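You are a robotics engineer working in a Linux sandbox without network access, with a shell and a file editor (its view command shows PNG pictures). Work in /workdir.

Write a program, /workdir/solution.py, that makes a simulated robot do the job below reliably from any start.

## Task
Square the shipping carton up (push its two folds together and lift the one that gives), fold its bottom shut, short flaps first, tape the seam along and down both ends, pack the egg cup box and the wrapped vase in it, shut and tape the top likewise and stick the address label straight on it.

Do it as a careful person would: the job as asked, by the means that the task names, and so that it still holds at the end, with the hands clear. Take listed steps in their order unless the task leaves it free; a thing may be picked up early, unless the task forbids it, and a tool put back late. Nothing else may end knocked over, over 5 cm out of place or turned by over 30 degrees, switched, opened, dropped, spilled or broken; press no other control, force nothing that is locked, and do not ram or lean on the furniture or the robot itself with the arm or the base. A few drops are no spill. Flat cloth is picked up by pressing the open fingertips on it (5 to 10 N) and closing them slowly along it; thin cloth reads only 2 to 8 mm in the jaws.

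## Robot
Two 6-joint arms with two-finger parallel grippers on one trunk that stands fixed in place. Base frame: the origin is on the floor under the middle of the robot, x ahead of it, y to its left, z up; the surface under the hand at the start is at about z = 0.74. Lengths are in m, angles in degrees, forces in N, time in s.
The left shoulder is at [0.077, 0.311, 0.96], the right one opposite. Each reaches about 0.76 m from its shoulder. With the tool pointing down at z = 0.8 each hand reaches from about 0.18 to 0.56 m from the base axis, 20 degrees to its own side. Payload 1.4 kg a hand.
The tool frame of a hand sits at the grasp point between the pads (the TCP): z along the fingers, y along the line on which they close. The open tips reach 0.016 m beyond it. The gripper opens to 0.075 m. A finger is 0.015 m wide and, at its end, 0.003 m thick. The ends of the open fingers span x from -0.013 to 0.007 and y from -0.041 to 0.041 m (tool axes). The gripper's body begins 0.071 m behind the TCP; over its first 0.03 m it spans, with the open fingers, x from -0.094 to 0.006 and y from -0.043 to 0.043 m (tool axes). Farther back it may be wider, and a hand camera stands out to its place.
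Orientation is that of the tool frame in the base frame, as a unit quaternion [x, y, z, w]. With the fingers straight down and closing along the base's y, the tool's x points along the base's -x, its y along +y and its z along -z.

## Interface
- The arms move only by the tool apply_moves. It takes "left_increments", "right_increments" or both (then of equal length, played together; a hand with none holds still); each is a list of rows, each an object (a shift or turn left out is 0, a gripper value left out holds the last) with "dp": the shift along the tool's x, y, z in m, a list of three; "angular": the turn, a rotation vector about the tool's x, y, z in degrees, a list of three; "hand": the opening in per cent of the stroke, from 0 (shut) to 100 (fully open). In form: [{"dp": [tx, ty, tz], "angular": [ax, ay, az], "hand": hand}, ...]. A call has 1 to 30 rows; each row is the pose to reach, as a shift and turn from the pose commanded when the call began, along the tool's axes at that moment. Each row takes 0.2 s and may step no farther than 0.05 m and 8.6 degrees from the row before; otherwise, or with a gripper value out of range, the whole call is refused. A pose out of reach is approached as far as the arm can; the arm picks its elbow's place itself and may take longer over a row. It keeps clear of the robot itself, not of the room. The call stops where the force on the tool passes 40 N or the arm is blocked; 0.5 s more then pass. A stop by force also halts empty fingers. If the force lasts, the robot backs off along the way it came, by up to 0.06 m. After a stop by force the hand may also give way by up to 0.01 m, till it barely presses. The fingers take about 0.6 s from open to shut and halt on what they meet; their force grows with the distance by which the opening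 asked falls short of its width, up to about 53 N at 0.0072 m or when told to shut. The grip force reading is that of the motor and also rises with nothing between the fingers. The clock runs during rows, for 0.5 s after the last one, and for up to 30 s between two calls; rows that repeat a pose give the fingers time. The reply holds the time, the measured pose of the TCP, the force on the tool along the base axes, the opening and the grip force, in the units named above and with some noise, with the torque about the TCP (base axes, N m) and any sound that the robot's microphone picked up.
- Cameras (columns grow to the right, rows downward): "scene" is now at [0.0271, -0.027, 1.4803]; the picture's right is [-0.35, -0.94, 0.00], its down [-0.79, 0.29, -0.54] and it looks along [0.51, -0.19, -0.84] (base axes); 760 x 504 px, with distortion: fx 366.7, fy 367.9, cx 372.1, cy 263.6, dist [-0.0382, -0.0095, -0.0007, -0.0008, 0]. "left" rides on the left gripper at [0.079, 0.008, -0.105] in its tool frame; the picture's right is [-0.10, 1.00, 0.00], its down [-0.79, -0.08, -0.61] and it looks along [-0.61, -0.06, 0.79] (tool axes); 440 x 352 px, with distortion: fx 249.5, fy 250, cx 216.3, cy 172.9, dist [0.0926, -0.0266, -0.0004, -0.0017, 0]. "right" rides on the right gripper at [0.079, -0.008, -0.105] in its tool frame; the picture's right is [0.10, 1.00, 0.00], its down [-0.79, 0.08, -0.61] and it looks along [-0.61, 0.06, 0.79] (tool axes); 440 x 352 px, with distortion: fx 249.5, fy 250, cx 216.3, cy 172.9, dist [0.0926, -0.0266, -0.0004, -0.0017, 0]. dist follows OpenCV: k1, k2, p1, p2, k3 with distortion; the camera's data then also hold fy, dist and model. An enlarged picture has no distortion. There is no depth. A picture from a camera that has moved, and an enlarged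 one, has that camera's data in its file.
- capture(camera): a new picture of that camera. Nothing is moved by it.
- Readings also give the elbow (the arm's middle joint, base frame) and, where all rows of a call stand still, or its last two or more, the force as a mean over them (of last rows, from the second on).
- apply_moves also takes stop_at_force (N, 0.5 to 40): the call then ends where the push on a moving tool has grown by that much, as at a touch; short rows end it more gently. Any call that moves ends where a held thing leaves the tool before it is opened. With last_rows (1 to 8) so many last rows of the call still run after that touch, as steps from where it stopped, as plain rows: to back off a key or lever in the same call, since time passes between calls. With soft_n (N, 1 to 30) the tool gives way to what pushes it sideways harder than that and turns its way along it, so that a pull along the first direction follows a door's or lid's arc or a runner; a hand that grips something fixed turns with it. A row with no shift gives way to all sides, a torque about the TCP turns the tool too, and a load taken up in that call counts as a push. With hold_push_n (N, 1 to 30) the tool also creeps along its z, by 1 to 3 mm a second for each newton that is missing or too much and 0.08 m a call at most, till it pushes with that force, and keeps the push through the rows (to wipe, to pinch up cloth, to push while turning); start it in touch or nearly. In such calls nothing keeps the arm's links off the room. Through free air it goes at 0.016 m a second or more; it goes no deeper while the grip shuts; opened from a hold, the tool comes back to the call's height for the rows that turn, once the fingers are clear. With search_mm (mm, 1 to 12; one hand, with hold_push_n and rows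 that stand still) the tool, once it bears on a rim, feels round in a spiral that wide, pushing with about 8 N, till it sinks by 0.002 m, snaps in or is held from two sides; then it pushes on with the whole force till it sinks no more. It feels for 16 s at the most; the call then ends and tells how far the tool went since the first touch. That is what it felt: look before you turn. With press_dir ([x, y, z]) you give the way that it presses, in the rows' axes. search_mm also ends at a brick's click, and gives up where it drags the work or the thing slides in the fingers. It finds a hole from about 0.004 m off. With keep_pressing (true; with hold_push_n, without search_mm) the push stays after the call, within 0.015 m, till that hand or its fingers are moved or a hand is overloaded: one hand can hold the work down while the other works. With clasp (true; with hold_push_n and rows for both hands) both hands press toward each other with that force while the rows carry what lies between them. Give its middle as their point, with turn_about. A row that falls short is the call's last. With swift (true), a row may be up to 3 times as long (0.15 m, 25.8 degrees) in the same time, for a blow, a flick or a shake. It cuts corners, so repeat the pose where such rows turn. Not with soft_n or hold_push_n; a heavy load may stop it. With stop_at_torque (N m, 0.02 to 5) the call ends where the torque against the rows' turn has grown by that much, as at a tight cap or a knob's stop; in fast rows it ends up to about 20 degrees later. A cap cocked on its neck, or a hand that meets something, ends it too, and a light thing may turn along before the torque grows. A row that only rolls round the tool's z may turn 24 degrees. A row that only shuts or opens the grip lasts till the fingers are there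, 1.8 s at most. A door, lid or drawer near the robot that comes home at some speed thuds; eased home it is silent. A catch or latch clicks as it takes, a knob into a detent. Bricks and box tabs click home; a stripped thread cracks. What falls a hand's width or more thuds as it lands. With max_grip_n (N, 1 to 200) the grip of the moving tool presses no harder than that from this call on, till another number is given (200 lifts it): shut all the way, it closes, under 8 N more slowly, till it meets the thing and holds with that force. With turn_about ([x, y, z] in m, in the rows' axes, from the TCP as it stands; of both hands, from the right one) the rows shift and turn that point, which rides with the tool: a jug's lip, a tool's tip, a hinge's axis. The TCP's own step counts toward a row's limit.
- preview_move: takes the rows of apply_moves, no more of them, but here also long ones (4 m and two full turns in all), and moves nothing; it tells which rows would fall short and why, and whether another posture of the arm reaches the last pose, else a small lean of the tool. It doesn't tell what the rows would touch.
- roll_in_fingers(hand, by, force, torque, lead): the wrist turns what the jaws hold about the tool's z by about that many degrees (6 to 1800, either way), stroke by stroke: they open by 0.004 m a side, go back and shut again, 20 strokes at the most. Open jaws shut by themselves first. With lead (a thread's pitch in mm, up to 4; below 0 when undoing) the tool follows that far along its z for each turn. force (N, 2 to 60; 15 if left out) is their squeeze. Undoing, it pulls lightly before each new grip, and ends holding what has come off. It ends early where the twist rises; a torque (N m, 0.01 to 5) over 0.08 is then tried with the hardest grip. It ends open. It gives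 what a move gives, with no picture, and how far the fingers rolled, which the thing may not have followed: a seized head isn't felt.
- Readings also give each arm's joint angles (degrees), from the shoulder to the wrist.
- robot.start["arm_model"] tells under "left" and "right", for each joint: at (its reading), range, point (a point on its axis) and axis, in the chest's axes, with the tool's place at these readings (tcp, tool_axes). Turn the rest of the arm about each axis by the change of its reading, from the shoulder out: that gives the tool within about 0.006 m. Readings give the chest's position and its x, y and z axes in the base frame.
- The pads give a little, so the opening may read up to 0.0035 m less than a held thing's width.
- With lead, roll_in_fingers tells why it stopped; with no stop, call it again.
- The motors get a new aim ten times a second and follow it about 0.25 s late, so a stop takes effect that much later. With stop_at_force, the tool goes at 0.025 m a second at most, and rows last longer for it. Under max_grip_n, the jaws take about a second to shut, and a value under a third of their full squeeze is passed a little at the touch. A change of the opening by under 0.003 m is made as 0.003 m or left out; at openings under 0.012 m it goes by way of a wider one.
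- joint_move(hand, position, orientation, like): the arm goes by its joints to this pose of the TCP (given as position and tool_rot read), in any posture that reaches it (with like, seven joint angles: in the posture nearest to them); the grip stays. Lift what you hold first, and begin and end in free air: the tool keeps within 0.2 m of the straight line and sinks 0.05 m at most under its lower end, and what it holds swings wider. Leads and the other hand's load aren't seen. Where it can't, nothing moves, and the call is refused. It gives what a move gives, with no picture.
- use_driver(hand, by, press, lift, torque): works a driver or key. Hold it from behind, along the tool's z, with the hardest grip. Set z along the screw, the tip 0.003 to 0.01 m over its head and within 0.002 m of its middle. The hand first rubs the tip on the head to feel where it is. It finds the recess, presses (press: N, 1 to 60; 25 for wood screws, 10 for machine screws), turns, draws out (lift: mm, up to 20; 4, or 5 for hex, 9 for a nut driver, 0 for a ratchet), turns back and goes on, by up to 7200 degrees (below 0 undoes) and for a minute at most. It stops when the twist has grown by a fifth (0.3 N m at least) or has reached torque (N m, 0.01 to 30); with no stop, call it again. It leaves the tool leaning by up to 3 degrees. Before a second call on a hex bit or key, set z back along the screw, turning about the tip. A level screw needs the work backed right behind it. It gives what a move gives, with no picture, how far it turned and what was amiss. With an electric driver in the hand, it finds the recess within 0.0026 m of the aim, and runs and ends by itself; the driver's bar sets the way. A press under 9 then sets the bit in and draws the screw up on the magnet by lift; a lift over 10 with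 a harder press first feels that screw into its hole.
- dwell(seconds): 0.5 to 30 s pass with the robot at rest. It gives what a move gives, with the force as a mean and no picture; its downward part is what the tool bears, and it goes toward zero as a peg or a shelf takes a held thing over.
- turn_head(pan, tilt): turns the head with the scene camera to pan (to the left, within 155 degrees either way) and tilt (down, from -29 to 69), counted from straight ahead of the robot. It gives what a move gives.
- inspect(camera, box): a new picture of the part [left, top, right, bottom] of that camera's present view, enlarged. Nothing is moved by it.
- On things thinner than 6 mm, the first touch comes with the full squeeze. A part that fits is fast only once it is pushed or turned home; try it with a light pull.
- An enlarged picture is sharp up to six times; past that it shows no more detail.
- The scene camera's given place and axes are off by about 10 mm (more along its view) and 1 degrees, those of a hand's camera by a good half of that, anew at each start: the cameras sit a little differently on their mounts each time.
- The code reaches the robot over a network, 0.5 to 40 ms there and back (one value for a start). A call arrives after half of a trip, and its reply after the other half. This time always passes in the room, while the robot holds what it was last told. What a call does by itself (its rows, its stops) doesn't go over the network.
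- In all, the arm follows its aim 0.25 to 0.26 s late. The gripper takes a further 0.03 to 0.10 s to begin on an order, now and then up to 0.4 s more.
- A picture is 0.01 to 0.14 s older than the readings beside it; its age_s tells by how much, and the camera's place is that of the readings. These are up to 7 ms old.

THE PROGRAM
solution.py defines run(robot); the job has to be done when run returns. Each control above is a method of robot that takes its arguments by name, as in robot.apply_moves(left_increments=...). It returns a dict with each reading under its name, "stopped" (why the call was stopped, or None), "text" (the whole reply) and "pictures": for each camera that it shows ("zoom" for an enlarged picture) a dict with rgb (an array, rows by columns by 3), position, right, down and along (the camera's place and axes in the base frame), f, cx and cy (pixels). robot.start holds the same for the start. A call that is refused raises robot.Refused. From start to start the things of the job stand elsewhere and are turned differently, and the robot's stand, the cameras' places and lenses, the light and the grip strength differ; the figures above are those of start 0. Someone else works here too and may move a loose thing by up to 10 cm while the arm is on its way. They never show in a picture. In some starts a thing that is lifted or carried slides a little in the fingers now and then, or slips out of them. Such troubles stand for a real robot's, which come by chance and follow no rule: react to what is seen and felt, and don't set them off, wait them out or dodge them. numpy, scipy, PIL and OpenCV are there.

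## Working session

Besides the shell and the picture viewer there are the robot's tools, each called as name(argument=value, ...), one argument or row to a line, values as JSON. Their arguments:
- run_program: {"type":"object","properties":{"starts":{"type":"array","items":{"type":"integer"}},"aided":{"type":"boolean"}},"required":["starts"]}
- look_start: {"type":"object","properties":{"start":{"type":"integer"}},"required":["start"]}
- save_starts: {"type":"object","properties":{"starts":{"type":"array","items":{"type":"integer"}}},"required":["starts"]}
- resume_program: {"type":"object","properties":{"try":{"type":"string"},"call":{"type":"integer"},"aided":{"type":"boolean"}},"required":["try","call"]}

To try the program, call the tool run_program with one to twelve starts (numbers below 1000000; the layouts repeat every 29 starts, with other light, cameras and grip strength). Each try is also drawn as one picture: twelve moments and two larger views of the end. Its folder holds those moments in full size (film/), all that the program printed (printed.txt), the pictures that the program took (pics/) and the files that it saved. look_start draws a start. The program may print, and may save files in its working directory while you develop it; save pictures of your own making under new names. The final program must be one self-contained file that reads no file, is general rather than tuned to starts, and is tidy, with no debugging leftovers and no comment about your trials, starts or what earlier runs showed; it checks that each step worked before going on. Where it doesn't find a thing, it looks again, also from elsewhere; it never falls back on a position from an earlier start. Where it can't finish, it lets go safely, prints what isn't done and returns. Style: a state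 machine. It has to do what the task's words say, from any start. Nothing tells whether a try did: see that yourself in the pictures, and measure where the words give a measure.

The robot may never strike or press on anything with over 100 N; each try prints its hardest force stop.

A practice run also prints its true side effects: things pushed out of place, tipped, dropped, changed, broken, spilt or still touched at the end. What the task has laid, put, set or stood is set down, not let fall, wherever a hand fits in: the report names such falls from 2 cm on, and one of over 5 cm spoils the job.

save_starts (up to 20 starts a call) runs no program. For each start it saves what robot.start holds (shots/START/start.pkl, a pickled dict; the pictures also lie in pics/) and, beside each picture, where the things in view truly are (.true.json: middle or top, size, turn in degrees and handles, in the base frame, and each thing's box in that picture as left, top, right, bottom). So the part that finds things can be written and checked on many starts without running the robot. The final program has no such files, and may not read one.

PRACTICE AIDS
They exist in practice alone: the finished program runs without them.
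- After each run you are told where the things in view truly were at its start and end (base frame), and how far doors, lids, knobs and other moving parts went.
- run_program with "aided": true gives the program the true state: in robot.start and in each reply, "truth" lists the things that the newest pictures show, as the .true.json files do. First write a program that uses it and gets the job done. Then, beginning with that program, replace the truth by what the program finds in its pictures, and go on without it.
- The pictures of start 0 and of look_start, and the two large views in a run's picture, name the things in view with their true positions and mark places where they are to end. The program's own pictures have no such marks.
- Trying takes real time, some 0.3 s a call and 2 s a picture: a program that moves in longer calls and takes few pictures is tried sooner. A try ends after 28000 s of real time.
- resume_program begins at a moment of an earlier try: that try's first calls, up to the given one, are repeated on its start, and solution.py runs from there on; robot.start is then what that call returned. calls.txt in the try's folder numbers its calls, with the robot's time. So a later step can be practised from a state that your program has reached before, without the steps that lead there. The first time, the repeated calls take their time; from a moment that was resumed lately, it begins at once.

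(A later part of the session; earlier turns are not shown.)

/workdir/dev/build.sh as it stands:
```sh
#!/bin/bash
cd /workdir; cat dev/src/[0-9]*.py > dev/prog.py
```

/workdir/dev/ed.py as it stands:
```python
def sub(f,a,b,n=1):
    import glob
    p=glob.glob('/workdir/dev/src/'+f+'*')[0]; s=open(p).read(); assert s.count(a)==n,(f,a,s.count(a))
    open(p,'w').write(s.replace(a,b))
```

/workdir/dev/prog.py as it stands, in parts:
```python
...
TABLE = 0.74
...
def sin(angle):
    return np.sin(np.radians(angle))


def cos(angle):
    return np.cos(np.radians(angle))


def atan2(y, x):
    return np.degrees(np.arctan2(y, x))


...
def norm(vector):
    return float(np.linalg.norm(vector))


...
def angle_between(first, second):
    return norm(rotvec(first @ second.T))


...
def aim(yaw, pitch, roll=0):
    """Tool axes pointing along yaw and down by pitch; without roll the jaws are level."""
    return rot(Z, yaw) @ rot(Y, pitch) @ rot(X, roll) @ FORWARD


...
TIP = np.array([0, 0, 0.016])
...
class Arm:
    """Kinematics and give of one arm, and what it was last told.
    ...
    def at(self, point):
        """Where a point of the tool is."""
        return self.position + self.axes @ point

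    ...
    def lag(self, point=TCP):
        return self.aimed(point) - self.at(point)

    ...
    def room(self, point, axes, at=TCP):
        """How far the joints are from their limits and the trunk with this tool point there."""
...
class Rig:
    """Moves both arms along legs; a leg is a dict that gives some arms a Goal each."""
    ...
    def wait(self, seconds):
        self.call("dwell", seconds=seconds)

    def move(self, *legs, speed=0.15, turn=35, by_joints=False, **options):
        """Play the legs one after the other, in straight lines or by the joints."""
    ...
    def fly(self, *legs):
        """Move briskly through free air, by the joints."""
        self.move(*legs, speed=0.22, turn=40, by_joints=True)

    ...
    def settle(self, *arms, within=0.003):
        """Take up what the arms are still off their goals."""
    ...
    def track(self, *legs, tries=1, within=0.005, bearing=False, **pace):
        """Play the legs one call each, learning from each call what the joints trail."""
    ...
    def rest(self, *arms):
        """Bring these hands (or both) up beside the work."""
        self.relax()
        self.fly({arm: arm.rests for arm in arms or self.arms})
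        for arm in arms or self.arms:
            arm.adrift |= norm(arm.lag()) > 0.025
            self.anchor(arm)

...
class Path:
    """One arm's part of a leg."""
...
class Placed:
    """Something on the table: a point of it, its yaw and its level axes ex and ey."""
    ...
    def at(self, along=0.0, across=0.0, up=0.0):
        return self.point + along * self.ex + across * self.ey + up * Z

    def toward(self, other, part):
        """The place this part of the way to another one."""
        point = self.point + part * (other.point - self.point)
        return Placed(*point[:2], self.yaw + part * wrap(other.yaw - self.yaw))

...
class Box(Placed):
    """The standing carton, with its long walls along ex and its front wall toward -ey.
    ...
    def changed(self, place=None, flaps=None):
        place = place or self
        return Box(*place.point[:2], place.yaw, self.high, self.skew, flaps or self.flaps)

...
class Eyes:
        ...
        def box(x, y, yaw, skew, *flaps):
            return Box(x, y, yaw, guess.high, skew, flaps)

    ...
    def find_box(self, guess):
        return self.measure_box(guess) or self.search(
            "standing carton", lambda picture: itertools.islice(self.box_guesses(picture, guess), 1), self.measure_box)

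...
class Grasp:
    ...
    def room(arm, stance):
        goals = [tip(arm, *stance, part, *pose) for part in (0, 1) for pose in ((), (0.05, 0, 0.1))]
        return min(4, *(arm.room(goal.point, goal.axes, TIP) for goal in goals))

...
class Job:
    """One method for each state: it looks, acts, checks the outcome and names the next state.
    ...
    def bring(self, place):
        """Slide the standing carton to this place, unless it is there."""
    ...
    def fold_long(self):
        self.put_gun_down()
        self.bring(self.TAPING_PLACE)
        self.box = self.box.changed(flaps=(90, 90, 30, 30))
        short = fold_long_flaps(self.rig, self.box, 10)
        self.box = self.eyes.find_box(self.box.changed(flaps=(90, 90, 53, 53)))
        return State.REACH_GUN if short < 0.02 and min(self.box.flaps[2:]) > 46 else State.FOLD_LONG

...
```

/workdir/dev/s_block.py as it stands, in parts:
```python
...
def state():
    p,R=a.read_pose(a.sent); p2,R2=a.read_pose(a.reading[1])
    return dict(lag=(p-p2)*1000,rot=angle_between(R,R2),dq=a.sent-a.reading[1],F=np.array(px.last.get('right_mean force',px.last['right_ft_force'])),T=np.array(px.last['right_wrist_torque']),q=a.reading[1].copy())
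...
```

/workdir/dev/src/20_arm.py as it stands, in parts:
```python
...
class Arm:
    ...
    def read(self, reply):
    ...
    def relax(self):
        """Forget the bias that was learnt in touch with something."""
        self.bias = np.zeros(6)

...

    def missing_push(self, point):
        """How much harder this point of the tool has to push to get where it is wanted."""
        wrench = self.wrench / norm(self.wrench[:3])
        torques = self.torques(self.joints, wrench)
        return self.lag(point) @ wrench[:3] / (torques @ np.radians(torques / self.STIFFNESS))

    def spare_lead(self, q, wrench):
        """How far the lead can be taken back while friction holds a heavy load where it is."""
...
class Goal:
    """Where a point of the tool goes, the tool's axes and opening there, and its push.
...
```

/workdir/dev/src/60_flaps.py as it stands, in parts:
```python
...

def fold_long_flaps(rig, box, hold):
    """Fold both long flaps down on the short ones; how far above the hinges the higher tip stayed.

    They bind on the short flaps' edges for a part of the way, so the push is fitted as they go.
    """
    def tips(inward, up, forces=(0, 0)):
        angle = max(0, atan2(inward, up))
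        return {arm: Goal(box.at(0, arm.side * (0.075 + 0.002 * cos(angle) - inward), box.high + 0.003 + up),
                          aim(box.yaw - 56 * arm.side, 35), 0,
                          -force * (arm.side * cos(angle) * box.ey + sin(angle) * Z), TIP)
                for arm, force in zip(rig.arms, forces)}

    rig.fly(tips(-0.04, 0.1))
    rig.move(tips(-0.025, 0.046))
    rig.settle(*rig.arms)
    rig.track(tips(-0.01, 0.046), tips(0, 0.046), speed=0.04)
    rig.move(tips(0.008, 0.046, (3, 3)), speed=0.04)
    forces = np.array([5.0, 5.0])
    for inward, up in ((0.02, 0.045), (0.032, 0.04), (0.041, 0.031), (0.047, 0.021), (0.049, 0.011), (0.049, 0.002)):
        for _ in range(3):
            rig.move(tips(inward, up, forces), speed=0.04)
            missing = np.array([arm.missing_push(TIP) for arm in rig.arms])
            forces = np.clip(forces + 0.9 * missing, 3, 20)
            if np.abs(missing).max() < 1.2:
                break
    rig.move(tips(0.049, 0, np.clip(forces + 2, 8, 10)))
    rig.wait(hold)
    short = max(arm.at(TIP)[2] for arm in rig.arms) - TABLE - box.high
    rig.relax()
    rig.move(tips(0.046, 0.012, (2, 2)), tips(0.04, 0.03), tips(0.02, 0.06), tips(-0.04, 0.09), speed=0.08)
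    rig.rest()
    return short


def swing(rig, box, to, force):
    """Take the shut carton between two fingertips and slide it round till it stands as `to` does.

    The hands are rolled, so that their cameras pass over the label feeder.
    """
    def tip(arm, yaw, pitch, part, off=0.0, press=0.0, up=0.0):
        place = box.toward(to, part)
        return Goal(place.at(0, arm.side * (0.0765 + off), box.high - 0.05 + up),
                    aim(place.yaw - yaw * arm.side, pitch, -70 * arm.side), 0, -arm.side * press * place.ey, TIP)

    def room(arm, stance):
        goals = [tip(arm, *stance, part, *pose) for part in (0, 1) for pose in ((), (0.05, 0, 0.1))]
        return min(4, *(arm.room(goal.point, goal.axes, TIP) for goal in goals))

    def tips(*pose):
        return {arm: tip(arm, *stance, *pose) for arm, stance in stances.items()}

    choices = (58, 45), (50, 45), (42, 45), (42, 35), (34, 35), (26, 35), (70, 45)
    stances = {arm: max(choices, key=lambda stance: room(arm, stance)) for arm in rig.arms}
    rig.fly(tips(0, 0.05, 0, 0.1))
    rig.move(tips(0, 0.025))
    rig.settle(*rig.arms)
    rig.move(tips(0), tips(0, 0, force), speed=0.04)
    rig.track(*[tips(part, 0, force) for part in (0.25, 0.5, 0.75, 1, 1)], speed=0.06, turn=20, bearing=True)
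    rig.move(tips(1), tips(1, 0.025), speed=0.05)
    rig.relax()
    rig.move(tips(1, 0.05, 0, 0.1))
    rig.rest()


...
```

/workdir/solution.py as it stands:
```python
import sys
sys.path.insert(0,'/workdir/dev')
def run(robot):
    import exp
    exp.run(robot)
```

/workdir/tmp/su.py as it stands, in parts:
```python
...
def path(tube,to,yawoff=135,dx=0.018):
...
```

```bash
cd /workdir; cat > tmp/e2.py <<'E'
import sys,re; sys.path.insert(0,'dev')
from ed import sub
s=open('dev/src/60_flaps.py').read()
a=s.index('def fold_long_flaps'); b=s.index('def swing(')
s=s[:a]+'''def fold_long_flaps(rig, box, hold):
    """Fold both long flaps down on the short ones; how far above the hinges the higher tip stayed.

    They bind on the short flaps' edges at first; the push learnt for that is dropped again.  If
    only one flap is still upright, the other hand backs the carton at its wall.
    """
    def tip(arm, inward, up, force=0.0):
        angle, out = max(0, atan2(inward, up)), arm.side * box.ey
        point = box.at(up=box.high + 0.003 + up) + (0.075 + 0.002 * cos(angle) - inward) * out
        push = -force * (cos(angle) * out + sin(angle) * Z)
        if arm is backing:
            point = box.at(up=box.high - 0.015 + 2 * max(up - 0.046, 0)) + (0.0765 - min(inward, 0)) * out
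            push = push * (1, 1, 0)
        return Goal(point, aim(box.yaw - 48 * arm.side, 35), 0, push, TIP)

    def tips(*pose):
        return {arm: tip(arm, *pose) for arm in rig.arms}

    front, back = box.flaps[2:]
    backing = (rig.right if front > back else rig.left) if min(front, back) < min(25, max(front, back) - 20) else None
    rig.fly(tips(-0.04, 0.1))
    rig.move(tips(-0.025, 0.046))
    rig.settle(*rig.arms)
    rig.track(tips(-0.01, 0.046), tips(0, 0.046), speed=0.04)
    free = {arm: arm.bias for arm in rig.arms}
    rig.track(tips(0.008, 0.046, 3), tips(0.02, 0.045, 5), tips(0.032, 0.04, 5.5), tries=2, speed=0.04)
    rig.track(tips(0.041, 0.031, 5.5), tries=3, within=0.008, speed=0.04)
    for leg, kept in ((tips(0.047, 0.021, 6), 0.5), (tips(0.049, 0.011, 6.5), 0.3)):
        for arm in rig.arms:
            arm.bias = free[arm] + kept * (arm.bias - free[arm])
        rig.move(leg, speed=0.04)
    rig.track(tips(0.049, 0.002, 6.5), tries=2, speed=0.04)
    rig.move(tips(0.049, 0, 8))
    rig.wait(hold)
    short = max(arm.at(TIP)[2] for arm in rig.arms) - TABLE - box.high
    rig.relax()
    rig.move(tips(0.046, 0.012, 2), tips(0.04, 0.03), tips(0.02, 0.046), tips(-0.02, 0.07), tips(-0.04, 0.09), speed=0.08)
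    rig.rest()
    return short


'''+s[b:]
s=s.replace("tips(0.04, 0.03), tips(0.02, 0.046), tips(-0.02, 0.07), tips(-0.04, 0.09), speed=0.08)","tips(0.04, 0.03), tips(0.02, 0.06), tips(-0.04, 0.09), speed=0.08)")
s=s.replace('''            point = box.at(up=box.high - 0.015 + 2 * max(up - 0.046, 0)) + (0.0765 - min(inward, 0)) * out
''','''            off = max(-inward, up - 0.046, 0)
            point = box.at(up=box.high - 0.015 + 3 * max(off - 0.025, 0)) + (0.0765 + off) * out
''')
open('dev/src/60_flaps.py','w').write(s)
sub('20','''    def missing_push(self, point):
        """How much harder this point of the tool has to push to get where it is wanted."""
        wrench = self.wrench / norm(self.wrench[:3])
        torques = self.torques(self.joints, wrench)
        return self.lag(point) @ wrench[:3] / (torques @ np.radians(torques / self.STIFFNESS))

''','')
sub('90','''        self.box = self.box.changed(flaps=(90, 90, 30, 30))
        short = fold_long_flaps(self.rig, self.box, 10)
''','''        before, self.box = self.box, self.box.changed(flaps=(90, 90, 30, 30))
        short = fold_long_flaps(self.rig, before, 10)
''')
E
python3 tmp/e2.py; sh dev/build.sh; python3 dev/unused.py; cat > dev/x_long.py <<'E'
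job.bring(job.TAPING_PLACE)
print(fold_long_flaps(rig, job.box, 3))
job.box = eyes.find_box(job.box.changed(flaps=(90, 90, 53, 53)))
E
echo '{"snap":{},"script":"x_long.py"}' > dev/cfg.json
```

```text
def run
local shape part
local shape part
long lines []
```

resume_program(
  try="139_start2956",
  call=490,
  aided=true,
)

```text
start 2956: the program ran to its end; ended at 750 s after 36 calls; force stops 0; side effects: none; picture: runs/141_start2956/film.png
truly, at the start (base frame, m): shipping carton middle [0.437, 0.092, 0.742], turned -99.0 degrees; egg cup box middle [0.449, 0.286, 0.763], turned 144.0 degrees; shipping carton inside top [0.39, 0.099, 0.813], turned -99.0 degrees; wrapped vase middle [0.601, 0.306, 0.762], turned -64.0 degrees; address label middle [0.386, -0.264, 0.815], turned -86.0 degrees; shipping carton back bottom flap middle [0.328, -0.033, 0.751], turned to 0.0 degrees (shut 90.0, open 0.0); shipping carton left bottom flap middle [0.358, 0.135, 0.748], turned to 0.0 degrees (shut 90.0, open 0.0); shipping carton front bottom flap middle [0.349, 0.106, 0.742], turned to 0.0 degrees (shut 90.0, open 0.0); shipping carton left wall middle [0.441, 0.122, 0.748], turned to 2.0 degrees (shut 90.0, open 0.0); shipping carton back wall middle [0.416, -0.046, 0.751], turned to 178.0 degrees (shut 90.0, open 0.0); shipping carton left top flap middle [0.525, 0.109, 0.748], turned to 0.0 degrees (shut 90.0, open 0.0); label feeder middle [0.412, -0.262, 0.777], turned -86.0 degrees; shipping carton front top flap middle [0.525, 0.079, 0.742], turned to 0.0 degrees (shut 90.0, open 0.0); shipping carton back top flap middle [0.503, -0.06, 0.751], turned to 0.0 degrees (shut 90.0, open 0.0)
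truly, at the end (base frame, m): shipping carton middle [0.438, -0.062, 0.795], turned 156.0 degrees; egg cup box middle [0.47, 0.036, 0.77], turned 156.0 degrees; wrapped vase middle [0.437, -0.023, 0.769], turned -26.0 degrees; address label middle [0.386, -0.264, 0.815], turned -86.0 degrees; label feeder middle [0.412, -0.262, 0.777], turned -86.0 degrees; shipping carton front top flap middle [0.447, -0.043, 0.877], turned to 36.3 degrees (shut 90.0, open 0.0); shipping carton back top flap middle [0.487, 0.053, 0.878], turned to 32.6 degrees (shut 90.0, open 0.0); shipping carton right top flap middle [0.406, 0.032, 0.846], turned to 86.2 degrees (shut 90.0, open 0.0); shipping carton right wall middle [0.374, 0.046, 0.795], turned to 88.8 degrees (shut 90.0, open 0.0); shipping carton back wall middle [0.495, 0.07, 0.795], turned to 91.2 degrees (shut 90.0, open 0.0); shipping carton left top flap middle [0.526, -0.024, 0.844], turned to 91.0 degrees (shut 90.0, open 0.0); shipping carton back bottom flap middle [0.48, 0.038, 0.742], turned to 90.0 degrees (shut 90.0, open 0.0); shipping carton front bottom flap middle [0.453, -0.029, 0.742], turned to 90.0 degrees (shut 90.0, open 0.0); shipping carton left wall middle [0.559, -0.038, 0.795], turned to 88.8 degrees (shut 90.0, open 0.0)
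truly, parts that move: shipping carton back bottom flap turns from 90 (shut) to 0 (open) degrees: 0 at the start, 0 to 90.1 on the way, 90 at the end; shipping carton left bottom flap turns from 90 (shut) to 0 (open) degrees: 0 at the start, 0 to 89.7 on the way, 89.7 at the end; shipping carton front bottom flap turns from 90 (shut) to 0 (open) degrees: 0 at the start, 0 to 90 on the way, 90 at the end; shipping carton left wall turns from 90 (shut) to 0 (open) degrees: 2 at the start, 2 to 88.9 on the way, 88.8 at the end; shipping carton back wall turns from 90 (shut) to 0 (open) degrees: 178 at the start, 91.1 to 178 on the way, 91.2 at the end; shipping carton left top flap turns from 90 (shut) to 0 (open) degrees: 0 at the start, 0 to 91.1 on the way, 91 at the end; shipping carton front top flap turns from 90 (shut) to 0 (open) degrees: 0 at the start, -1 to 64.9 on the way, 36.3 at the end; shipping carton back top flap turns from 90 (shut) to 0 (open) degrees: 0 at the start, -0.6 to 76.3 on the way, 32.6 at the end
139_start2956/ck490_FOLD_LONG2_701.7.state 701.7 [0. 0. 0.]
0.020910575237853876
```

```bash
cd /workdir; grep -v swivel runs/141*/trace.txt | cut -c1-150 | sed 's/ w0.0//g; s/fold_long_flaps//'
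```

```text
491 find_box ([0.414, 0.008], -89) skew 3 flaps [90.0, 90.0, 1.0, -1.0] err [-1.0, 1.0] -0.1 bb=90 fb=90 lb=89 lt=91 lw=87 rb=89 rt=81 front [0.343, 0
502 find_box ([0.441, -0.007], -26) skew 2 flaps [90.0, 90.0, -1.0, -2.0] err [-2.0, 1.0] -0.1 bb=90 fb=90 lb=89 lt=91 lw=87 rb=89 rt=81 front [0.414,
503 :1750 | l [0.489,0.099,0.948] d[-3,0,-5] r1 F[-2,-1,-1] | r [0.386,-0.112,0.948] d[-3,0,-5] r2 F[0,0,0]
504 :1751 | l [0.478,0.087,0.889] d[-7,3,-10] r3 F[0,0,1] | r [0.39,-0.103,0.889] d[-6,-4,-10] r3 F[0,0,1]
505 :1752 | l [0.486,0.098,0.908] d[5,0,0] r1 F[3,0,-1] | r [0.387,-0.101,0.915] d[3,3,7] r2 F[2,0,1]
506 :1752 | l [0.485,0.096,0.913] d[3,-2,5] r1 F[2,0,0] | r [0.385,-0.102,0.912] d[1,1,4] r1 F[1,1,1]
507 :1752 | l [0.48,0.097,0.909] d[-1,-1,1] r0 F[1,0,0] | r [0.383,-0.104,0.906] d[-1,0,-2] r0 F[-1,0,1]
508 :1753 | l [0.478,0.071,0.899] d[-1,0,0] r1 F[3,0,0] | r [0.4,-0.088,0.895] d[-3,-3,-4] r1 F[-1,-2,0]
509 :1753 | l [0.474,0.062,0.899] d[-1,0,0] r0 F[3,0,0] | r [0.406,-0.079,0.896] d[-2,-3,-3] r1 F[-2,-2,0]
510 :1755 | l [0.472,0.058,0.899] d[1,3,0] r0 F[3,4,1] | r [0.409,-0.07,0.899] d[-2,-1,0] r0 F[-2,-5,0]
511 :1755 | l [0.471,0.054,0.898] d[5,10,0] r2 F[4,8,3] | r [0.414,-0.059,0.897] d[-2,-1,-1] r1 F[-6,-7,2]
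512 :1755 | l [0.47,0.052,0.898] d[5,8,0] r2 F[5,9,1] | r [0.414,-0.058,0.896] d[-1,0,-2] r1 F[-5,-7,2]
513 :1755 | l [0.469,0.042,0.896] d[9,9,3] r2 F[2,12,7] | r [0.42,-0.052,0.891] d[-2,-5,-2] r1 F[-7,-8,7]
514 :1755 | l [0.468,0.04,0.895] d[8,7,2] r2 F[4,12,6] | r [0.42,-0.051,0.891] d[-1,-4,-2] r1 F[-8,-8,8]
515 :1756 | l [0.475,0.035,0.894] d[19,10,10] r5 F[2,16,10] | r [0.427,-0.05,0.889] d[1,-11,5] r2 F[-12,-12,14]
516 :1756 | l [0.47,0.026,0.89] d[14,2,6] r4 F[6,10,7] | r [0.429,-0.043,0.883] d[4,-5,-1] r2 F[-3,-8,7]
517 :1756 | l [0.417,-0.004,0.872] d[-39,-29,-12] r8 F[6,4,5] | r [0.426,-0.028,0.878] d[1,10,-6] r2 F[-2,-7,3]
518 :1760 | l [0.42,-0.003,0.871] d[-34,-22,-3] r8 F[1,4,9] | r [0.427,-0.028,0.876] d[-2,5,2] r2 F[-9,-9,11]
519 :1760 | l [0.426,0.0,0.87] d[-27,-17,6] r7 F[-2,1,10] | r [0.43,-0.028,0.875] d[1,3,11] r1 F[-8,-7,14]
520 :1761 | l [0.439,0.006,0.868] d[-13,-11,13] r5 F[-6,2,16] | r [0.441,-0.025,0.874] d[12,5,19] r4 F[-6,-4,17]
521 :1761 | l [0.44,0.006,0.867] d[-12,-11,12] r5 F[-8,3,20] | r [0.44,-0.025,0.872] d[11,6,17] r4 F[-5,-5,18]
522 :1762 | l [0.44,0.006,0.867] d[-12,-10,14] r5 F[-10,5,22] | r [0.44,-0.026,0.871] d[11,5,18] r4 F[-8,-6,20]
524 :1766 | l [0.495,0.099,0.941] d[3,1,-2] r1 F[-2,0,0] | r [0.391,-0.109,0.949] d[1,3,6] r1 F[0,1,0]
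525 :1767 | l [0.333,0.358,1.004] d[3,-2,4] r1 F[1,-1,0] | r [0.332,-0.361,1.002] d[2,-1,2] r1 F[-1,0,-1]
526 find_box ([0.466, 0.005], -24) skew 2 flaps [100.0, 103.0, 37.0, 33.0] err [-1.0, 1.0] 0.2 bb=90 bt=32 fb=90 ft=36 lb=89 lt=91 lw=88 rb=89 rt=86 f
```

```bash
cd /workdir; cat > tmp/e3.py <<'E'
import sys,re; sys.path.insert(0,'dev')
from ed import sub
sub('60','''    rig.track(tips(0.008, 0.046, 3), tips(0.02, 0.045, 5), tips(0.032, 0.04, 5.5), tries=2, speed=0.04)
    rig.track(tips(0.041, 0.031, 5.5), tries=3, within=0.008, speed=0.04)
''','''    rig.track(tips(0.008, 0.046, 3), tips(0.02, 0.045, 5), tips(0.032, 0.04, 5.5), tips(0.041, 0.031, 5.5),
              tries=2, speed=0.04)
''')
sub('50','push=way - 1.5 * Z)} for part in (0.25, 0.5, 0.75, 1)],\n              speed=0.05','push=0.8 * way - 1.2 * Z)}\n                for part in (0.25, 0.5, 0.75, 1)], speed=0.05')
E
python3 tmp/e3.py; sh dev/build.sh; python3 dev/unused.py; sed -n 250,256p runs/139_start2956/calls.txt | cut -c1-300; ls runs/139_start2956 | grep -v "^ck\|^s[0-9]"; cat > tmp/rm.py <<'E'
import sys; sys.path.insert(0,'dev')
import prog as P, numpy as np
from prog import *
arms=Arm('left'),Arm('right')
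for high,a,b in ((0.179,(0.445,-0.005,-24),(0.43,0.14,20)),(0.179,(0.46,0.01,-29),(0.43,0.165,20)),(0.11,(0.445,-0.005,-24),(0.45,0.02,22)),(0.11,(0.43,-0.02,-29),(0.45,0.02,22)),(0.11,(0.487,0.025,-33),(0.445,-0.005,-24))):
  box=Box(*a,high); to=Placed(*b)
  for arm in arms:
    row=[]
    for yaw,pitch in ((58, 45), (50, 45), (42, 45), (42, 35), (34, 35), (26, 35), (70, 45)):
      r=[]
      for part in (0,1):
        place=box.toward(to,part)
        for off,u in ((0.05,0.1),(0.0,0)):
          r.append(arm.room(place.at(0,arm.side*(0.0765+off),box.high-0.05+u),aim(place.yaw-yaw*arm.side,pitch,-70*arm.side),TIP))
      row.append(round(min(r)))
    print(high,a,b,arm.name,row)
E
python3 tmp/rm.py; head -12 dev/prog.py
```

```text
def run
local shape part
local shape part
long lines []
250 372.0 s apply_moves
251 372.1 s inspect
252 373.6 s apply_moves
253 374.5 s apply_moves
254 375.5 s apply_moves
255 376.2 s apply_moves
256 377.2 s apply_moves
calls.txt
film
film.png
log.state
pics
printed.txt
solution.py
texts.txt
trace.txt
0.179 (0.445, -0.005, -24) (0.43, 0.14, 20) left [22, 32, 28, 19, 16, 14, -8]
0.179 (0.445, -0.005, -24) (0.43, 0.14, 20) right [38, 37, 36, 28, 29, 24, 17]
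0.179 (0.46, 0.01, -29) (0.43, 0.165, 20) left [-90, 20, 29, 19, 16, 14, -90]
0.179 (0.46, 0.01, -29) (0.43, 0.165, 20) right [35, 35, 32, 32, 26, 17, 10]
0.11 (0.445, -0.005, -24) (0.45, 0.02, 22) left [37, 34, 33, 23, 23, 23, 17]
0.11 (0.445, -0.005, -24) (0.45, 0.02, 22) right [36, 34, 33, 23, 23, 24, 22]
0.11 (0.43, -0.02, -29) (0.45, 0.02, 22) left [33, 34, 33, 23, 23, 23, 10]
0.11 (0.43, -0.02, -29) (0.45, 0.02, 22) right [28, 27, 27, 17, 19, 17, 22]
0.11 (0.487, 0.025, -33) (0.445, -0.005, -24) left [-90, 2, 27, 37, 40, 45, -90]
0.11 (0.487, 0.025, -33) (0.445, -0.005, -24) right [36, 34, 28, 23, 22, 12, 40]
"""Square up, tape, pack and label a shipping carton with two arms.

The file holds, in this order: geometry, a model of the soft arms, the layer that moves them,
vision (shapes fitted to colour outlines), the handling skills and the state machine of the job.
Lengths are in metres, angles in degrees, forces in newtons, all in the robot's base frame.
"""
import collections
import contextlib
import enum
import itertools
import re
```

```bash
cd /workdir; cat > dev/tracer.py <<'E'


# development trace (observes only; makes no robot call of its own)
import traceback as _tb
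_plain_run = run


def run(robot):
    tr = open('trace.txt', 'w', buffering=1)
    S = dict(n=0, last={})
    call, move, step = Rig.call, Rig.move, Job.step
    first = Path.row.__code__.co_firstlineno + 20
    end = _plain_run.__code__.co_firstlineno

    def counted(self, name, **k):
        S['n'] += 1
        r = call(self, name, **k)
        if 'left_position' in r:
            S['last'] = r
        return r

    def traced(self, *legs, **k):
        try:
            move(self, *legs, **k)
        finally:
            try:
                fr = [f for f in _tb.extract_stack()[:-1] if f.filename == run.__code__.co_filename and first < f.lineno < end]
                s = f"{S['n']} {fr[-1].name}:{fr[-1].lineno}"
                for a in self.arms:
                    gs = [leg[a] for leg in legs if a in leg]
                    if gs:
                        at = gs[-1].at
                        s += f" | {a.name[0]} {np.round(a.at(at), 3).tolist()} d{np.round(-a.lag(at) * 1000).astype(int).tolist()} r{angle_between(a.axes, a.wanted[1]):.0f} F{np.round(S['last'].get(a.name + '_ft_force', 0)).astype(int).tolist()} w{a.width * 1000:.1f}"
                heard = re.findall(r'heard:(.*)', S['last'].get('text', ''))
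                print(s.replace(', ', ',') + (' ~' + heard[0][:40] if heard else ''), file=tr)
            except Exception as e:
                print('trace', repr(e), file=tr)

    def stepped(self):
        print('==', self.state.name + ('' if self.bottom_up else '2'), S['n'], file=tr)
        step(self)
        if self.trouble:
            print('!!', self.trouble, file=tr)

    def watch(name):
        f = getattr(Eyes, name)

        def g(self, *a, **k):
            r = f(self, *a, **k)
            try:
                s = (np.round(r.point[:2], 3).tolist(), round(r.yaw)) if hasattr(r, 'point') and hasattr(r, 'yaw') else ''
                more = [f'{n} {np.round(getattr(r, n), 3 if n == "values" else 0).tolist()}' for n in ('skew', 'flaps', 'angle', 'values') if hasattr(r, n)]
                print(S['n'], name, s, *more, r if isinstance(r, (bool, float, np.bool_, type(None))) else '', file=tr)
            except Exception as e:
                print('trace', repr(e), file=tr)
            return r
        setattr(Eyes, name, g)

    for n in 'find_flat find_tube find_item item_under find_label find_gun find_box gun_in_hand label_in_hand stands_open tape_depth measure_gun measure_label shows_inside'.split():
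        watch(n)
    Rig.call, Rig.move, Job.step = counted, traced, stepped
    _plain_run(robot)
E
cat dev/prog.py dev/tracer.py > solution.py; python3 -c "
import solution as s
print([hasattr(s.Eyes,n) for n in 'find_flat find_tube find_item item_under find_label find_gun find_box gun_in_hand label_in_hand stands_open tape_depth measure_gun measure_label shows_inside'.split()])"; grep -n "robot\.\(inspect\|capture\|turn_head\)\|rig.call(" dev/prog.py | head; cp dev/prog.py tmp/prog_142.py
```

```text
[True, True, True, True, True, True, True, True, True, True, True, True, True, True]
945:        shot = self.rig.call("inspect", camera=camera, box=box)["pictures"]["zoom"]
956:            self.rig.call("turn_head", pan=pan, tilt=self.TILT)
```

run_program(
  starts=[3000,3001,3002,3003,3004,3005,3006,3007,3008,3009,3010,3011],
)

```text
start 3000: the program ran to its end; ended at 947 s after 610 calls; force stops 0; side effects: none; picture: runs/142_start3000/film.png
truly, at the start (base frame, m): shipping carton middle [0.454, 0.047, 0.742], turned -70.0 degrees; egg cup box middle [0.405, 0.304, 0.763], turned 102.0 degrees; shipping carton inside top [0.41, 0.031, 0.813], turned -70.0 degrees; wrapped vase middle [0.529, 0.33, 0.762], turned -139.0 degrees; address label middle [0.433, -0.294, 0.815], turned -88.0 degrees; shipping carton front bottom flap middle [0.37, 0.017, 0.742], turned to 0.0 degrees (shut 90.0, open 0.0); shipping carton left bottom flap middle [0.364, 0.046, 0.748], turned to 0.0 degrees (shut 90.0, open 0.0); shipping carton back bottom flap middle [0.418, -0.115, 0.751], turned to 0.0 degrees (shut 90.0, open 0.0); shipping carton left wall middle [0.444, 0.075, 0.748], turned to 2.0 degrees (shut 90.0, open 0.0); shipping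 carton left top flap middle [0.524, 0.104, 0.748], turned to 0.0 degrees (shut 90.0, open 0.0); shipping carton back wall middle [0.501, -0.085, 0.751], turned to 178.0 degrees (shut 90.0, open 0.0); shipping carton front top flap middle [0.537, 0.077, 0.742], turned to 0.0 degrees (shut 90.0, open 0.0); label feeder middle [0.459, -0.293, 0.777], turned -88.0 degrees; shipping carton back top flap middle [0.585, -0.055, 0.751], turned to 0.0 degrees (shut 90.0, open 0.0); leaflet middle [0.74, 0.176, 0.873], turned -88.0 degrees
truly, at the end (base frame, m): shipping carton middle [0.479, -0.049, 0.795], turned -160.0 degrees; egg cup box middle [0.448, 0.045, 0.77], turned -159.0 degrees; shipping carton inside top [0.454, 0.018, 0.748], turned -160.0 degrees; wrapped vase middle [0.466, -0.022, 0.769], turned -159.0 degrees; address label middle [0.458, 0.002, 0.85], turned -70.0 degrees; label feeder middle [0.459, -0.293, 0.777], turned -88.0 degrees; shipping carton back wall middle [0.429, 0.085, 0.795], turned to 90.3 degrees (shut 90.0, open 0.0); shipping carton back top flap middle [0.441, 0.052, 0.848], turned to 90.1 degrees (shut 90.0, open 0.0); shipping carton right top flap middle [0.391, -0.005, 0.844], turned to 89.8 degrees (shut 90.0, open 0.0); shipping carton left top flap middle [0.516, 0.041, 0.844], turned to 89.8 degrees (shut 90.0, open 0.0); shipping carton right wall middle [0.358, -0.017, 0.795], turned to 89.7 degrees (shut 90.0, open 0.0); shipping carton front top flap middle [0.466, -0.016, 0.848], turned to 90.2 degrees (shut 90.0, open 0.0); shipping carton back bottom flap middle [0.441, 0.052, 0.742], turned to 90.0 degrees (shut 90.0, open 0.0); red tape gun middle [0.667, -0.306, 0.769], turned 77.0 degrees; shipping carton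 left wall middle [0.549, 0.053, 0.795], turned to 89.7 degrees (shut 90.0, open 0.0); shipping carton left bottom flap middle [0.516, 0.041, 0.745], turned to 89.7 degrees (shut 90.0, open 0.0)
truly, parts that move: shipping carton front bottom flap turns from 90 (shut) to 0 (open) degrees: 0 at the start, -0.9 to 90.4 on the way, 90 at the end; shipping carton left bottom flap turns from 90 (shut) to 0 (open) degrees: 0 at the start, 0 to 150.2 on the way, 89.7 at the end; shipping carton back bottom flap turns from 90 (shut) to 0 (open) degrees: 0 at the start, -15.8 to 90.4 on the way, 90 at the end; shipping carton left wall turns from 90 (shut) to 0 (open) degrees: 2 at the start, 2 to 135.1 on the way, 89.7 at the end; shipping carton left top flap turns from 90 (shut) to 0 (open) degrees: 0 at the start, -1 to 134.9 on the way, 89.8 at the end; shipping carton back wall turns from 90 (shut) to 0 (open) degrees: 178 at the start, 45 to 178 on the way, 90.3 at the end; shipping carton front top flap turns from 90 (shut) to 0 (open) degrees: 0 at the start, 0 to 90.3 on the way, 90.2 at the end; shipping carton back top flap turns from 90 (shut) to 0 (open) degrees: 0 at the start, -1.3 to 90.3 on the way, 90.1 at the end
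The job is done.

start 3001: the program ran to its end; ended at 388 s after 402 calls; force stops 0; side effects: none; picture: runs/142_start3001/film.png
truly, at the start (base frame, m): egg cup box middle [0.427, 0.344, 0.763], turned -148.0 degrees; shipping carton inside top [0.408, 0.143, 0.813], turned -129.0 degrees; wrapped vase middle [0.58, 0.31, 0.762], turned -15.0 degrees; address label middle [0.432, -0.286, 0.815], turned -58.0 degrees; shipping carton right bottom flap middle [0.271, 0.035, 0.744], turned to -0.0 degrees (shut 90.0, open 0.0); shipping carton back bottom flap middle [0.287, 0.061, 0.751], turned to 0.0 degrees (shut 90.0, open 0.0); shipping carton back wall middle [0.356, 0.005, 0.751], turned to 178.0 degrees (shut 90.0, open 0.0); shipping carton left bottom flap middle [0.398, 0.19, 0.748], turned to 0.0 degrees (shut 90.0, open 0.0); shipping carton front bottom flap middle [0.376, 0.169, 0.742], turned to 0.0 degrees (shut 90.0, open 0.0); shipping carton back top flap middle [0.425, -0.052, 0.751], turned to 0.0 degrees (shut 90.0, open 0.0); shipping carton left wall middle [0.464, 0.136, 0.748], turned to 2.0 degrees (shut 90.0, open 0.0); shipping carton front top flap middle [0.513, 0.057, 0.742], turned to 0.0 degrees (shut 90.0, open 0.0); shipping carton left top flap middle [0.529, 0.082, 0.748], turned to 0.0 degrees (shut 90.0, open 0.0); label feeder middle [0.455, -0.273, 0.777], turned -58.0 degrees
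truly, at the end (base frame, m): shipping carton middle [0.413, 0.046, 0.742], turned -88.0 degrees; egg cup box middle [0.307, 0.576, 0.763], turned -140.0 degrees; shipping carton inside top [0.366, 0.044, 0.813], turned -88.0 degrees; wrapped vase middle [0.417, 0.489, 0.762], turned 40.0 degrees; address label middle [0.433, -0.285, 0.815], turned -58.0 degrees; label feeder middle [0.455, -0.273, 0.777], turned -58.0 degrees; shipping carton right bottom flap middle [0.335, -0.124, 0.763], turned to 0.1 degrees (shut 90.0, open 0.0); shipping carton back bottom flap middle [0.33, -0.091, 0.787], turned to 0.0 degrees (shut 90.0, open 0.0); shipping carton right wall middle [0.42, -0.121, 0.763], turned to 17.4 degrees (shut 90.0, open 0.0); shipping carton back wall middle [0.419, -0.087, 0.787], turned to 162.6 degrees (shut 90.0, open 0.0); shipping carton left bottom flap middle [0.327, 0.076, 0.766], turned to 0.0 degrees (shut 90.0, open 0.0); shipping carton left wall middle [0.412, 0.08, 0.766], turned to 17.4 degrees (shut 90.0, open 0.0); shipping carton right top flap middle [0.505, -0.117, 0.763], turned to 0.0 degrees (shut 90.0, open 0.0); shipping carton back top flap middle [0.508, -0.083, 0.787], turned to 0.0 degrees (shut 90.0, open 0.0); shipping carton left top flap middle [0.497, 0.084, 0.766], turned to 0.0 degrees (shut 90.0, open 0.0); shipping carton front bottom flap middle [0.324, 0.043, 0.742], turned to 0.3 degrees (shut 90.0, open 0.0)
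truly, parts that move: shipping carton right bottom flap turns from 90 (shut) to 0 (open) degrees: -0 at the start, -0 to 0.1 on the way, 0.1 at the end; shipping carton back bottom flap turns from 90 (shut) to 0 (open) degrees: 0 at the start, 0 to 0 on the way, 0 at the end; shipping carton back wall turns from 90 (shut) to 0 (open) degrees: 178 at the start, 68.9 to 178 on the way, 162.6 at the end; shipping carton left bottom flap turns from 90 (shut) to 0 (open) degrees: 0 at the start, 0 to 0 on the way, 0 at the end; shipping carton front bottom flap turns from 90 (shut) to 0 (open) degrees: 0 at the start, 0 to 0.3 on the way, 0.3 at the end; shipping carton back top flap turns from 90 (shut) to 0 (open) degrees: 0 at the start, 0 to 0 on the way, 0 at the end; shipping carton left wall turns from 90 (shut) to 0 (open) degrees: 2 at the start, 2 to 111.1 on the way, 17.4 at the end; shipping carton front top flap turns from 90 (shut) to 0 (open) degrees: 0 at the start, 0 to 0.1 on the way, 0.1 at the end
Trouble while trying to square the carton: the right hand is held off its way.
Trouble while trying to draw the flat carton into place: the flat carton is not to be seen.
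Trouble while trying to draw the flat carton into place: the flat carton is not to be seen.
Trouble while trying to draw the flat carton into place: the flat carton is not to be seen.
Trouble while trying to draw the flat carton into place: the flat carton is not to be seen.
Trouble while trying to draw the flat carton into place: the flat carton is not to be seen.
Trouble while trying to draw the flat carton into place: the flat carton is not to be seen.
Trouble while trying to draw the flat carton into place: the flat carton is not to be seen.
Trouble while trying to draw the flat carton into place: the flat carton is not to be seen.
Trouble while trying to draw the flat carton into place: the flat carton is not to be seen.
Trouble while trying to draw the flat carton into place: the flat carton is not to be seen.
Trouble while trying to draw the flat carton into place: the flat carton is not to be seen.
Trouble while trying to draw the flat carton into place: the flat carton is not to be seen.
Trouble while trying to draw the flat carton into place: the flat carton is not to be seen.
Trouble while trying to draw the flat carton into place: the flat carton is not to be seen.
Could not draw the flat carton into place.
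Not done: squaring the carton up, shutting and taping its bottom, packing the wares, shutting and taping its top, sticking the label on straight, putting the tape gun back.

start 3002: the program ran to its end; ended at 1058 s after 686 calls; force stops 0; side effects: none; picture: runs/142_start3002/film.png
truly, at the start (base frame, m): egg cup box middle [0.478, 0.162, 0.763], turned -175.0 degrees; shipping carton inside top [0.374, 0.01, 0.813], turned -103.0 degrees; wrapped vase middle [0.602, 0.184, 0.762], turned 80.0 degrees; address label middle [0.362, -0.315, 0.815], turned -98.0 degrees; shipping carton back bottom flap middle [0.302, -0.117, 0.751], turned to 0.0 degrees (shut 90.0, open 0.0); shipping carton back wall middle [0.388, -0.137, 0.751], turned to 178.0 degrees (shut 90.0, open 0.0); label feeder middle [0.388, -0.319, 0.777], turned -98.0 degrees; shipping carton back top flap middle [0.475, -0.157, 0.751], turned to 0.0 degrees (shut 90.0, open 0.0); shipping carton front bottom flap middle [0.334, 0.02, 0.742], turned to 0.0 degrees (shut 90.0, open 0.0); shipping carton left bottom flap middle [0.344, 0.048, 0.748], turned to 0.0 degrees (shut 90.0, open 0.0); shipping carton left wall middle [0.427, 0.029, 0.748], turned to 2.0 degrees (shut 90.0, open 0.0); shipping carton front top flap middle [0.507, -0.021, 0.742], turned to 0.0 degrees (shut 90.0, open 0.0); shipping carton left top flap middle [0.51, 0.009, 0.748], turned to 0.0 degrees (shut 90.0, open 0.0); red tape gun middle [0.562, -0.418, 0.769], turned 102.0 degrees
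truly, at the end (base frame, m): shipping carton middle [0.479, -0.047, 0.795], turned -161.0 degrees; egg cup box middle [0.45, 0.049, 0.77], turned -161.0 degrees; wrapped vase middle [0.475, -0.014, 0.769], turned 19.0 degrees; address label middle [0.462, 0.003, 0.85], turned -72.0 degrees; label feeder middle [0.388, -0.319, 0.777], turned -98.0 degrees; red tape gun middle [0.553, -0.422, 0.769], turned 98.0 degrees; shipping carton back wall middle [0.432, 0.089, 0.795], turned to 90.5 degrees (shut 90.0, open 0.0); shipping carton back top flap middle [0.443, 0.055, 0.848], turned to 90.1 degrees (shut 90.0, open 0.0); shipping carton right top flap middle [0.393, 0.0, 0.844], turned to 89.9 degrees (shut 90.0, open 0.0); shipping carton front top flap middle [0.468, -0.013, 0.848], turned to 90.2 degrees (shut 90.0, open 0.0); shipping carton right wall middle [0.359, -0.012, 0.795], turned to 89.5 degrees (shut 90.0, open 0.0)
truly, parts that move: shipping carton back bottom flap turns from 90 (shut) to 0 (open) degrees: 0 at the start, -15.7 to 90.4 on the way, 90 at the end; shipping carton back wall turns from 90 (shut) to 0 (open) degrees: 178 at the start, 45 to 178 on the way, 90.5 at the end; shipping carton back top flap turns from 90 (shut) to 0 (open) degrees: 0 at the start, -0.5 to 90.3 on the way, 90.1 at the end; shipping carton front bottom flap turns from 90 (shut) to 0 (open) degrees: 0 at the start, -0.2 to 90.4 on the way, 90 at the end; shipping carton left bottom flap turns from 90 (shut) to 0 (open) degrees: 0 at the start, 0 to 150.8 on the way, 89.7 at the end; shipping carton left wall turns from 90 (shut) to 0 (open) degrees: 2 at the start, 2 to 135.1 on the way, 89.5 at the end; shipping carton front top flap turns from 90 (shut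) to 0 (open) degrees: 0 at the start, -1.3 to 90.3 on the way, 90.2 at the end; shipping carton left top flap turns from 90 (shut) to 0 (open) degrees: 0 at the start, -1.7 to 134.9 on the way, 89.9 at the end
Trouble while trying to move the wares out of the way: the wrapped vase is not where it was laid.
The job is done.

start 3003: the program ran to its end; ended at 961 s after 627 calls; force stops 0; side effects: none; picture: runs/142_start3003/film.png
truly, at the start (base frame, m): shipping carton middle [0.492, 0.033, 0.742], turned -78.0 degrees; egg cup box middle [0.296, 0.178, 0.763], turned -131.0 degrees; shipping carton inside top [0.446, 0.022, 0.813], turned -78.0 degrees; wrapped vase middle [0.481, 0.292, 0.762], turned 62.0 degrees; address label middle [0.448, -0.346, 0.815], turned -81.0 degrees; shipping carton back bottom flap middle [0.436, -0.123, 0.751], turned to 0.0 degrees (shut 90.0, open 0.0); shipping carton left bottom flap middle [0.403, 0.044, 0.748], turned to 0.0 degrees (shut 90.0, open 0.0); shipping carton front bottom flap middle [0.406, 0.013, 0.742], turned to 0.0 degrees (shut 90.0, open 0.0); shipping carton back wall middle [0.523, -0.104, 0.751], turned to 178.0 degrees (shut 90.0, open 0.0); shipping carton left wall middle [0.486, 0.062, 0.748], turned to 2.0 degrees (shut 90.0, open 0.0); label feeder middle [0.474, -0.342, 0.777], turned -81.0 degrees; shipping carton left top flap middle [0.569, 0.08, 0.748], turned to 0.0 degrees (shut 90.0, open 0.0); shipping carton back top flap middle [0.609, -0.085, 0.751], turned to 0.0 degrees (shut 90.0, open 0.0); shipping carton front top flap middle [0.579, 0.052, 0.742], turned to 0.0 degrees (shut 90.0, open 0.0); red tape gun middle [0.633, -0.406, 0.769],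 turned 92.0 degrees
truly, at the end (base frame, m): shipping carton middle [0.48, -0.049, 0.795], turned -160.0 degrees; egg cup box middle [0.445, 0.045, 0.77], turned -157.0 degrees; shipping carton inside top [0.455, 0.018, 0.748], turned -160.0 degrees; wrapped vase middle [0.465, -0.022, 0.769], turned 18.0 degrees; address label middle [0.462, -0.001, 0.85], turned -71.0 degrees; label feeder middle [0.474, -0.342, 0.777], turned -81.0 degrees; shipping carton back wall middle [0.429, 0.086, 0.795], turned to 90.6 degrees (shut 90.0, open 0.0); shipping carton back top flap middle [0.441, 0.052, 0.848], turned to 90.1 degrees (shut 90.0, open 0.0); shipping carton right top flap middle [0.392, -0.004, 0.844], turned to 90.0 degrees (shut 90.0, open 0.0); shipping carton left top flap middle [0.516, 0.041, 0.844], turned to 90.0 degrees (shut 90.0, open 0.0); shipping carton right wall middle [0.359, -0.017, 0.795], turned to 89.4 degrees (shut 90.0, open 0.0); red tape gun middle [0.652, -0.414, 0.769], turned 78.0 degrees; shipping carton front top flap middle [0.467, -0.015, 0.848], turned to 90.3 degrees (shut 90.0, open 0.0); shipping carton back bottom flap middle [0.441, 0.052, 0.742], turned to 90.0 degrees (shut 90.0, open 0.0); shipping carton left wall middle [0.55, 0.054, 0.795], turned to 89.4 degrees (shut 90.0, open 0.0); shipping carton left bottom flap middle [0.516, 0.041, 0.745], turned to 89.7 degrees (shut 90.0, open 0.0)
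truly, parts that move: shipping carton back bottom flap turns from 90 (shut) to 0 (open) degrees: 0 at the start, -16.6 to 90.4 on the way, 90 at the end; shipping carton left bottom flap turns from 90 (shut) to 0 (open) degrees: 0 at the start, 0 to 146.7 on the way, 89.7 at the end; shipping carton front bottom flap turns from 90 (shut) to 0 (open) degrees: 0 at the start, -1.3 to 90.3 on the way, 90 at the end; shipping carton back wall turns from 90 (shut) to 0 (open) degrees: 178 at the start, 45 to 178 on the way, 90.6 at the end; shipping carton left wall turns from 90 (shut) to 0 (open) degrees: 2 at the start, 2 to 135 on the way, 89.4 at the end; shipping carton left top flap turns from 90 (shut) to 0 (open) degrees: 0 at the start, -0.8 to 137.1 on the way, 90 at the end; shipping carton back top flap turns from 90 (shut) to 0 (open) degrees: 0 at the start, -0.5 to 90.3 on the way, 90.1 at the end; shipping carton front top flap turns from 90 (shut) to 0 (open) degrees: 0 at the start, -1.5 to 90.3 on the way, 90.3 at the end
Trouble while trying to take the tape gun: the tape gun's handle does not turn flat in the jaws.
The job is done.

start 3004: the program ran to its end; ended at 977 s after 639 calls; force stops 0; side effects: none; picture: runs/142_start3004/film.png
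truly, at the start (base frame, m): shipping carton middle [0.456, 0.035, 0.742], turned -74.0 degrees; egg cup box middle [0.375, 0.216, 0.763], turned 103.0 degrees; shipping carton inside top [0.411, 0.022, 0.813], turned -74.0 degrees; wrapped vase middle [0.592, 0.208, 0.762], turned 24.0 degrees; address label middle [0.448, -0.318, 0.815], turned -109.0 degrees; shipping carton left bottom flap middle [0.366, 0.04, 0.748], turned to 0.0 degrees (shut 90.0, open 0.0); shipping carton left wall middle [0.447, 0.064, 0.748], turned to 2.0 degrees (shut 90.0, open 0.0); shipping carton front bottom flap middle [0.371, 0.01, 0.742], turned to 0.0 degrees (shut 90.0, open 0.0); shipping carton left top flap middle [0.529, 0.088, 0.748], turned to 0.0 degrees (shut 90.0, open 0.0); shipping carton back bottom flap middle [0.41, -0.124, 0.751], turned to 0.0 degrees (shut 90.0, open 0.0); shipping carton front top flap middle [0.541, 0.06, 0.742], turned to 0.0 degrees (shut 90.0, open 0.0); shipping carton back wall middle [0.495, -0.099, 0.751], turned to 178.0 degrees (shut 90.0, open 0.0); label feeder middle [0.473, -0.327, 0.777], turned -109.0 degrees; shipping carton back top flap middle [0.58, -0.075, 0.751], turned to 0.0 degrees (shut 90.0, open 0.0)
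truly, at the end (base frame, m): shipping carton middle [0.481, -0.049, 0.795], turned -161.0 degrees; egg cup box middle [0.456, 0.046, 0.77], turned -160.0 degrees; shipping carton inside top [0.458, 0.018, 0.748], turned -161.0 degrees; wrapped vase middle [0.472, -0.021, 0.769], turned 16.0 degrees; address label middle [0.463, 0.005, 0.85], turned -70.0 degrees; label feeder middle [0.473, -0.327, 0.777], turned -109.0 degrees; shipping carton back wall middle [0.433, 0.086, 0.795], turned to 90.3 degrees (shut 90.0, open 0.0); shipping carton back top flap middle [0.445, 0.053, 0.848], turned to 90.2 degrees (shut 90.0, open 0.0); shipping carton right top flap middle [0.395, -0.003, 0.844], turned to 89.9 degrees (shut 90.0, open 0.0); shipping carton right wall middle [0.361, -0.015, 0.795], turned to 89.7 degrees (shut 90.0, open 0.0); shipping carton front top flap middle [0.469, -0.016, 0.848], turned to 90.2 degrees (shut 90.0, open 0.0); shipping carton left top flap middle [0.52, 0.04, 0.844], turned to 89.9 degrees (shut 90.0, open 0.0); shipping carton back bottom flap middle [0.445, 0.053, 0.742], turned to 90.0 degrees (shut 90.0, open 0.0); shipping carton left wall middle [0.553, 0.052, 0.795], turned to 89.7 degrees (shut 90.0, open 0.0)
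truly, parts that move: shipping carton left bottom flap turns from 90 (shut) to 0 (open) degrees: 0 at the start, 0 to 148.7 on the way, 89.7 at the end; shipping carton left wall turns from 90 (shut) to 0 (open) degrees: 2 at the start, 2 to 135.1 on the way, 89.7 at the end; shipping carton front bottom flap turns from 90 (shut) to 0 (open) degrees: 0 at the start, -1.5 to 90.3 on the way, 90 at the end; shipping carton left top flap turns from 90 (shut) to 0 (open) degrees: 0 at the start, -0.7 to 134.8 on the way, 89.9 at the end; shipping carton back bottom flap turns from 90 (shut) to 0 (open) degrees: 0 at the start, -14.2 to 90.4 on the way, 90 at the end; shipping carton front top flap turns from 90 (shut) to 0 (open) degrees: 0 at the start, -0.9 to 90.3 on the way, 90.2 at the end; shipping carton back wall turns from 90 (shut) to 0 (open) degrees: 178 at the start, 45 to 178 on the way, 90.3 at the end; shipping carton back top flap turns from 90 (shut) to 0 (open) degrees: 0 at the start, -0.5 to 90.3 on the way, 90.2 at the end
The job is done.

start 3005: the program ran to its end; ended at 661 s after 557 calls; force stops 0; side effects: none; picture: runs/142_start3005/film.png
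truly, at the start (base frame, m): egg cup box middle [0.458, 0.146, 0.763], turned -177.0 degrees; shipping carton inside top [0.424, 0.025, 0.813], turned 176.0 degrees; wrapped vase middle [0.613, 0.173, 0.762], turned 83.0 degrees; address label middle [0.385, -0.326, 0.815], turned -94.0 degrees; shipping carton back top flap middle [0.275, -0.101, 0.751], turned to 0.0 degrees (shut 90.0, open 0.0); shipping carton back bottom flap middle [0.287, 0.076, 0.751], turned to 0.0 degrees (shut 90.0, open 0.0); shipping carton right bottom flap middle [0.257, 0.074, 0.744], turned to -0.0 degrees (shut 90.0, open 0.0); shipping carton back wall middle [0.281, -0.013, 0.751], turned to 178.0 degrees (shut 90.0, open 0.0); shipping carton front top flap middle [0.414, -0.111, 0.742], turned to 0.0 degrees (shut 90.0, open 0.0); shipping carton left top flap middle [0.445, -0.109, 0.748], turned to 0.0 degrees (shut 90.0, open 0.0); shipping carton front bottom flap middle [0.426, 0.066, 0.742], turned to 0.0 degrees (shut 90.0, open 0.0); shipping carton left bottom flap middle [0.456, 0.06, 0.748], turned to 0.0 degrees (shut 90.0, open 0.0); shipping carton left wall middle [0.45, -0.024, 0.748], turned to 2.0 degrees (shut 90.0, open 0.0); label feeder middle [0.411, -0.327, 0.777], turned -94.0 degrees
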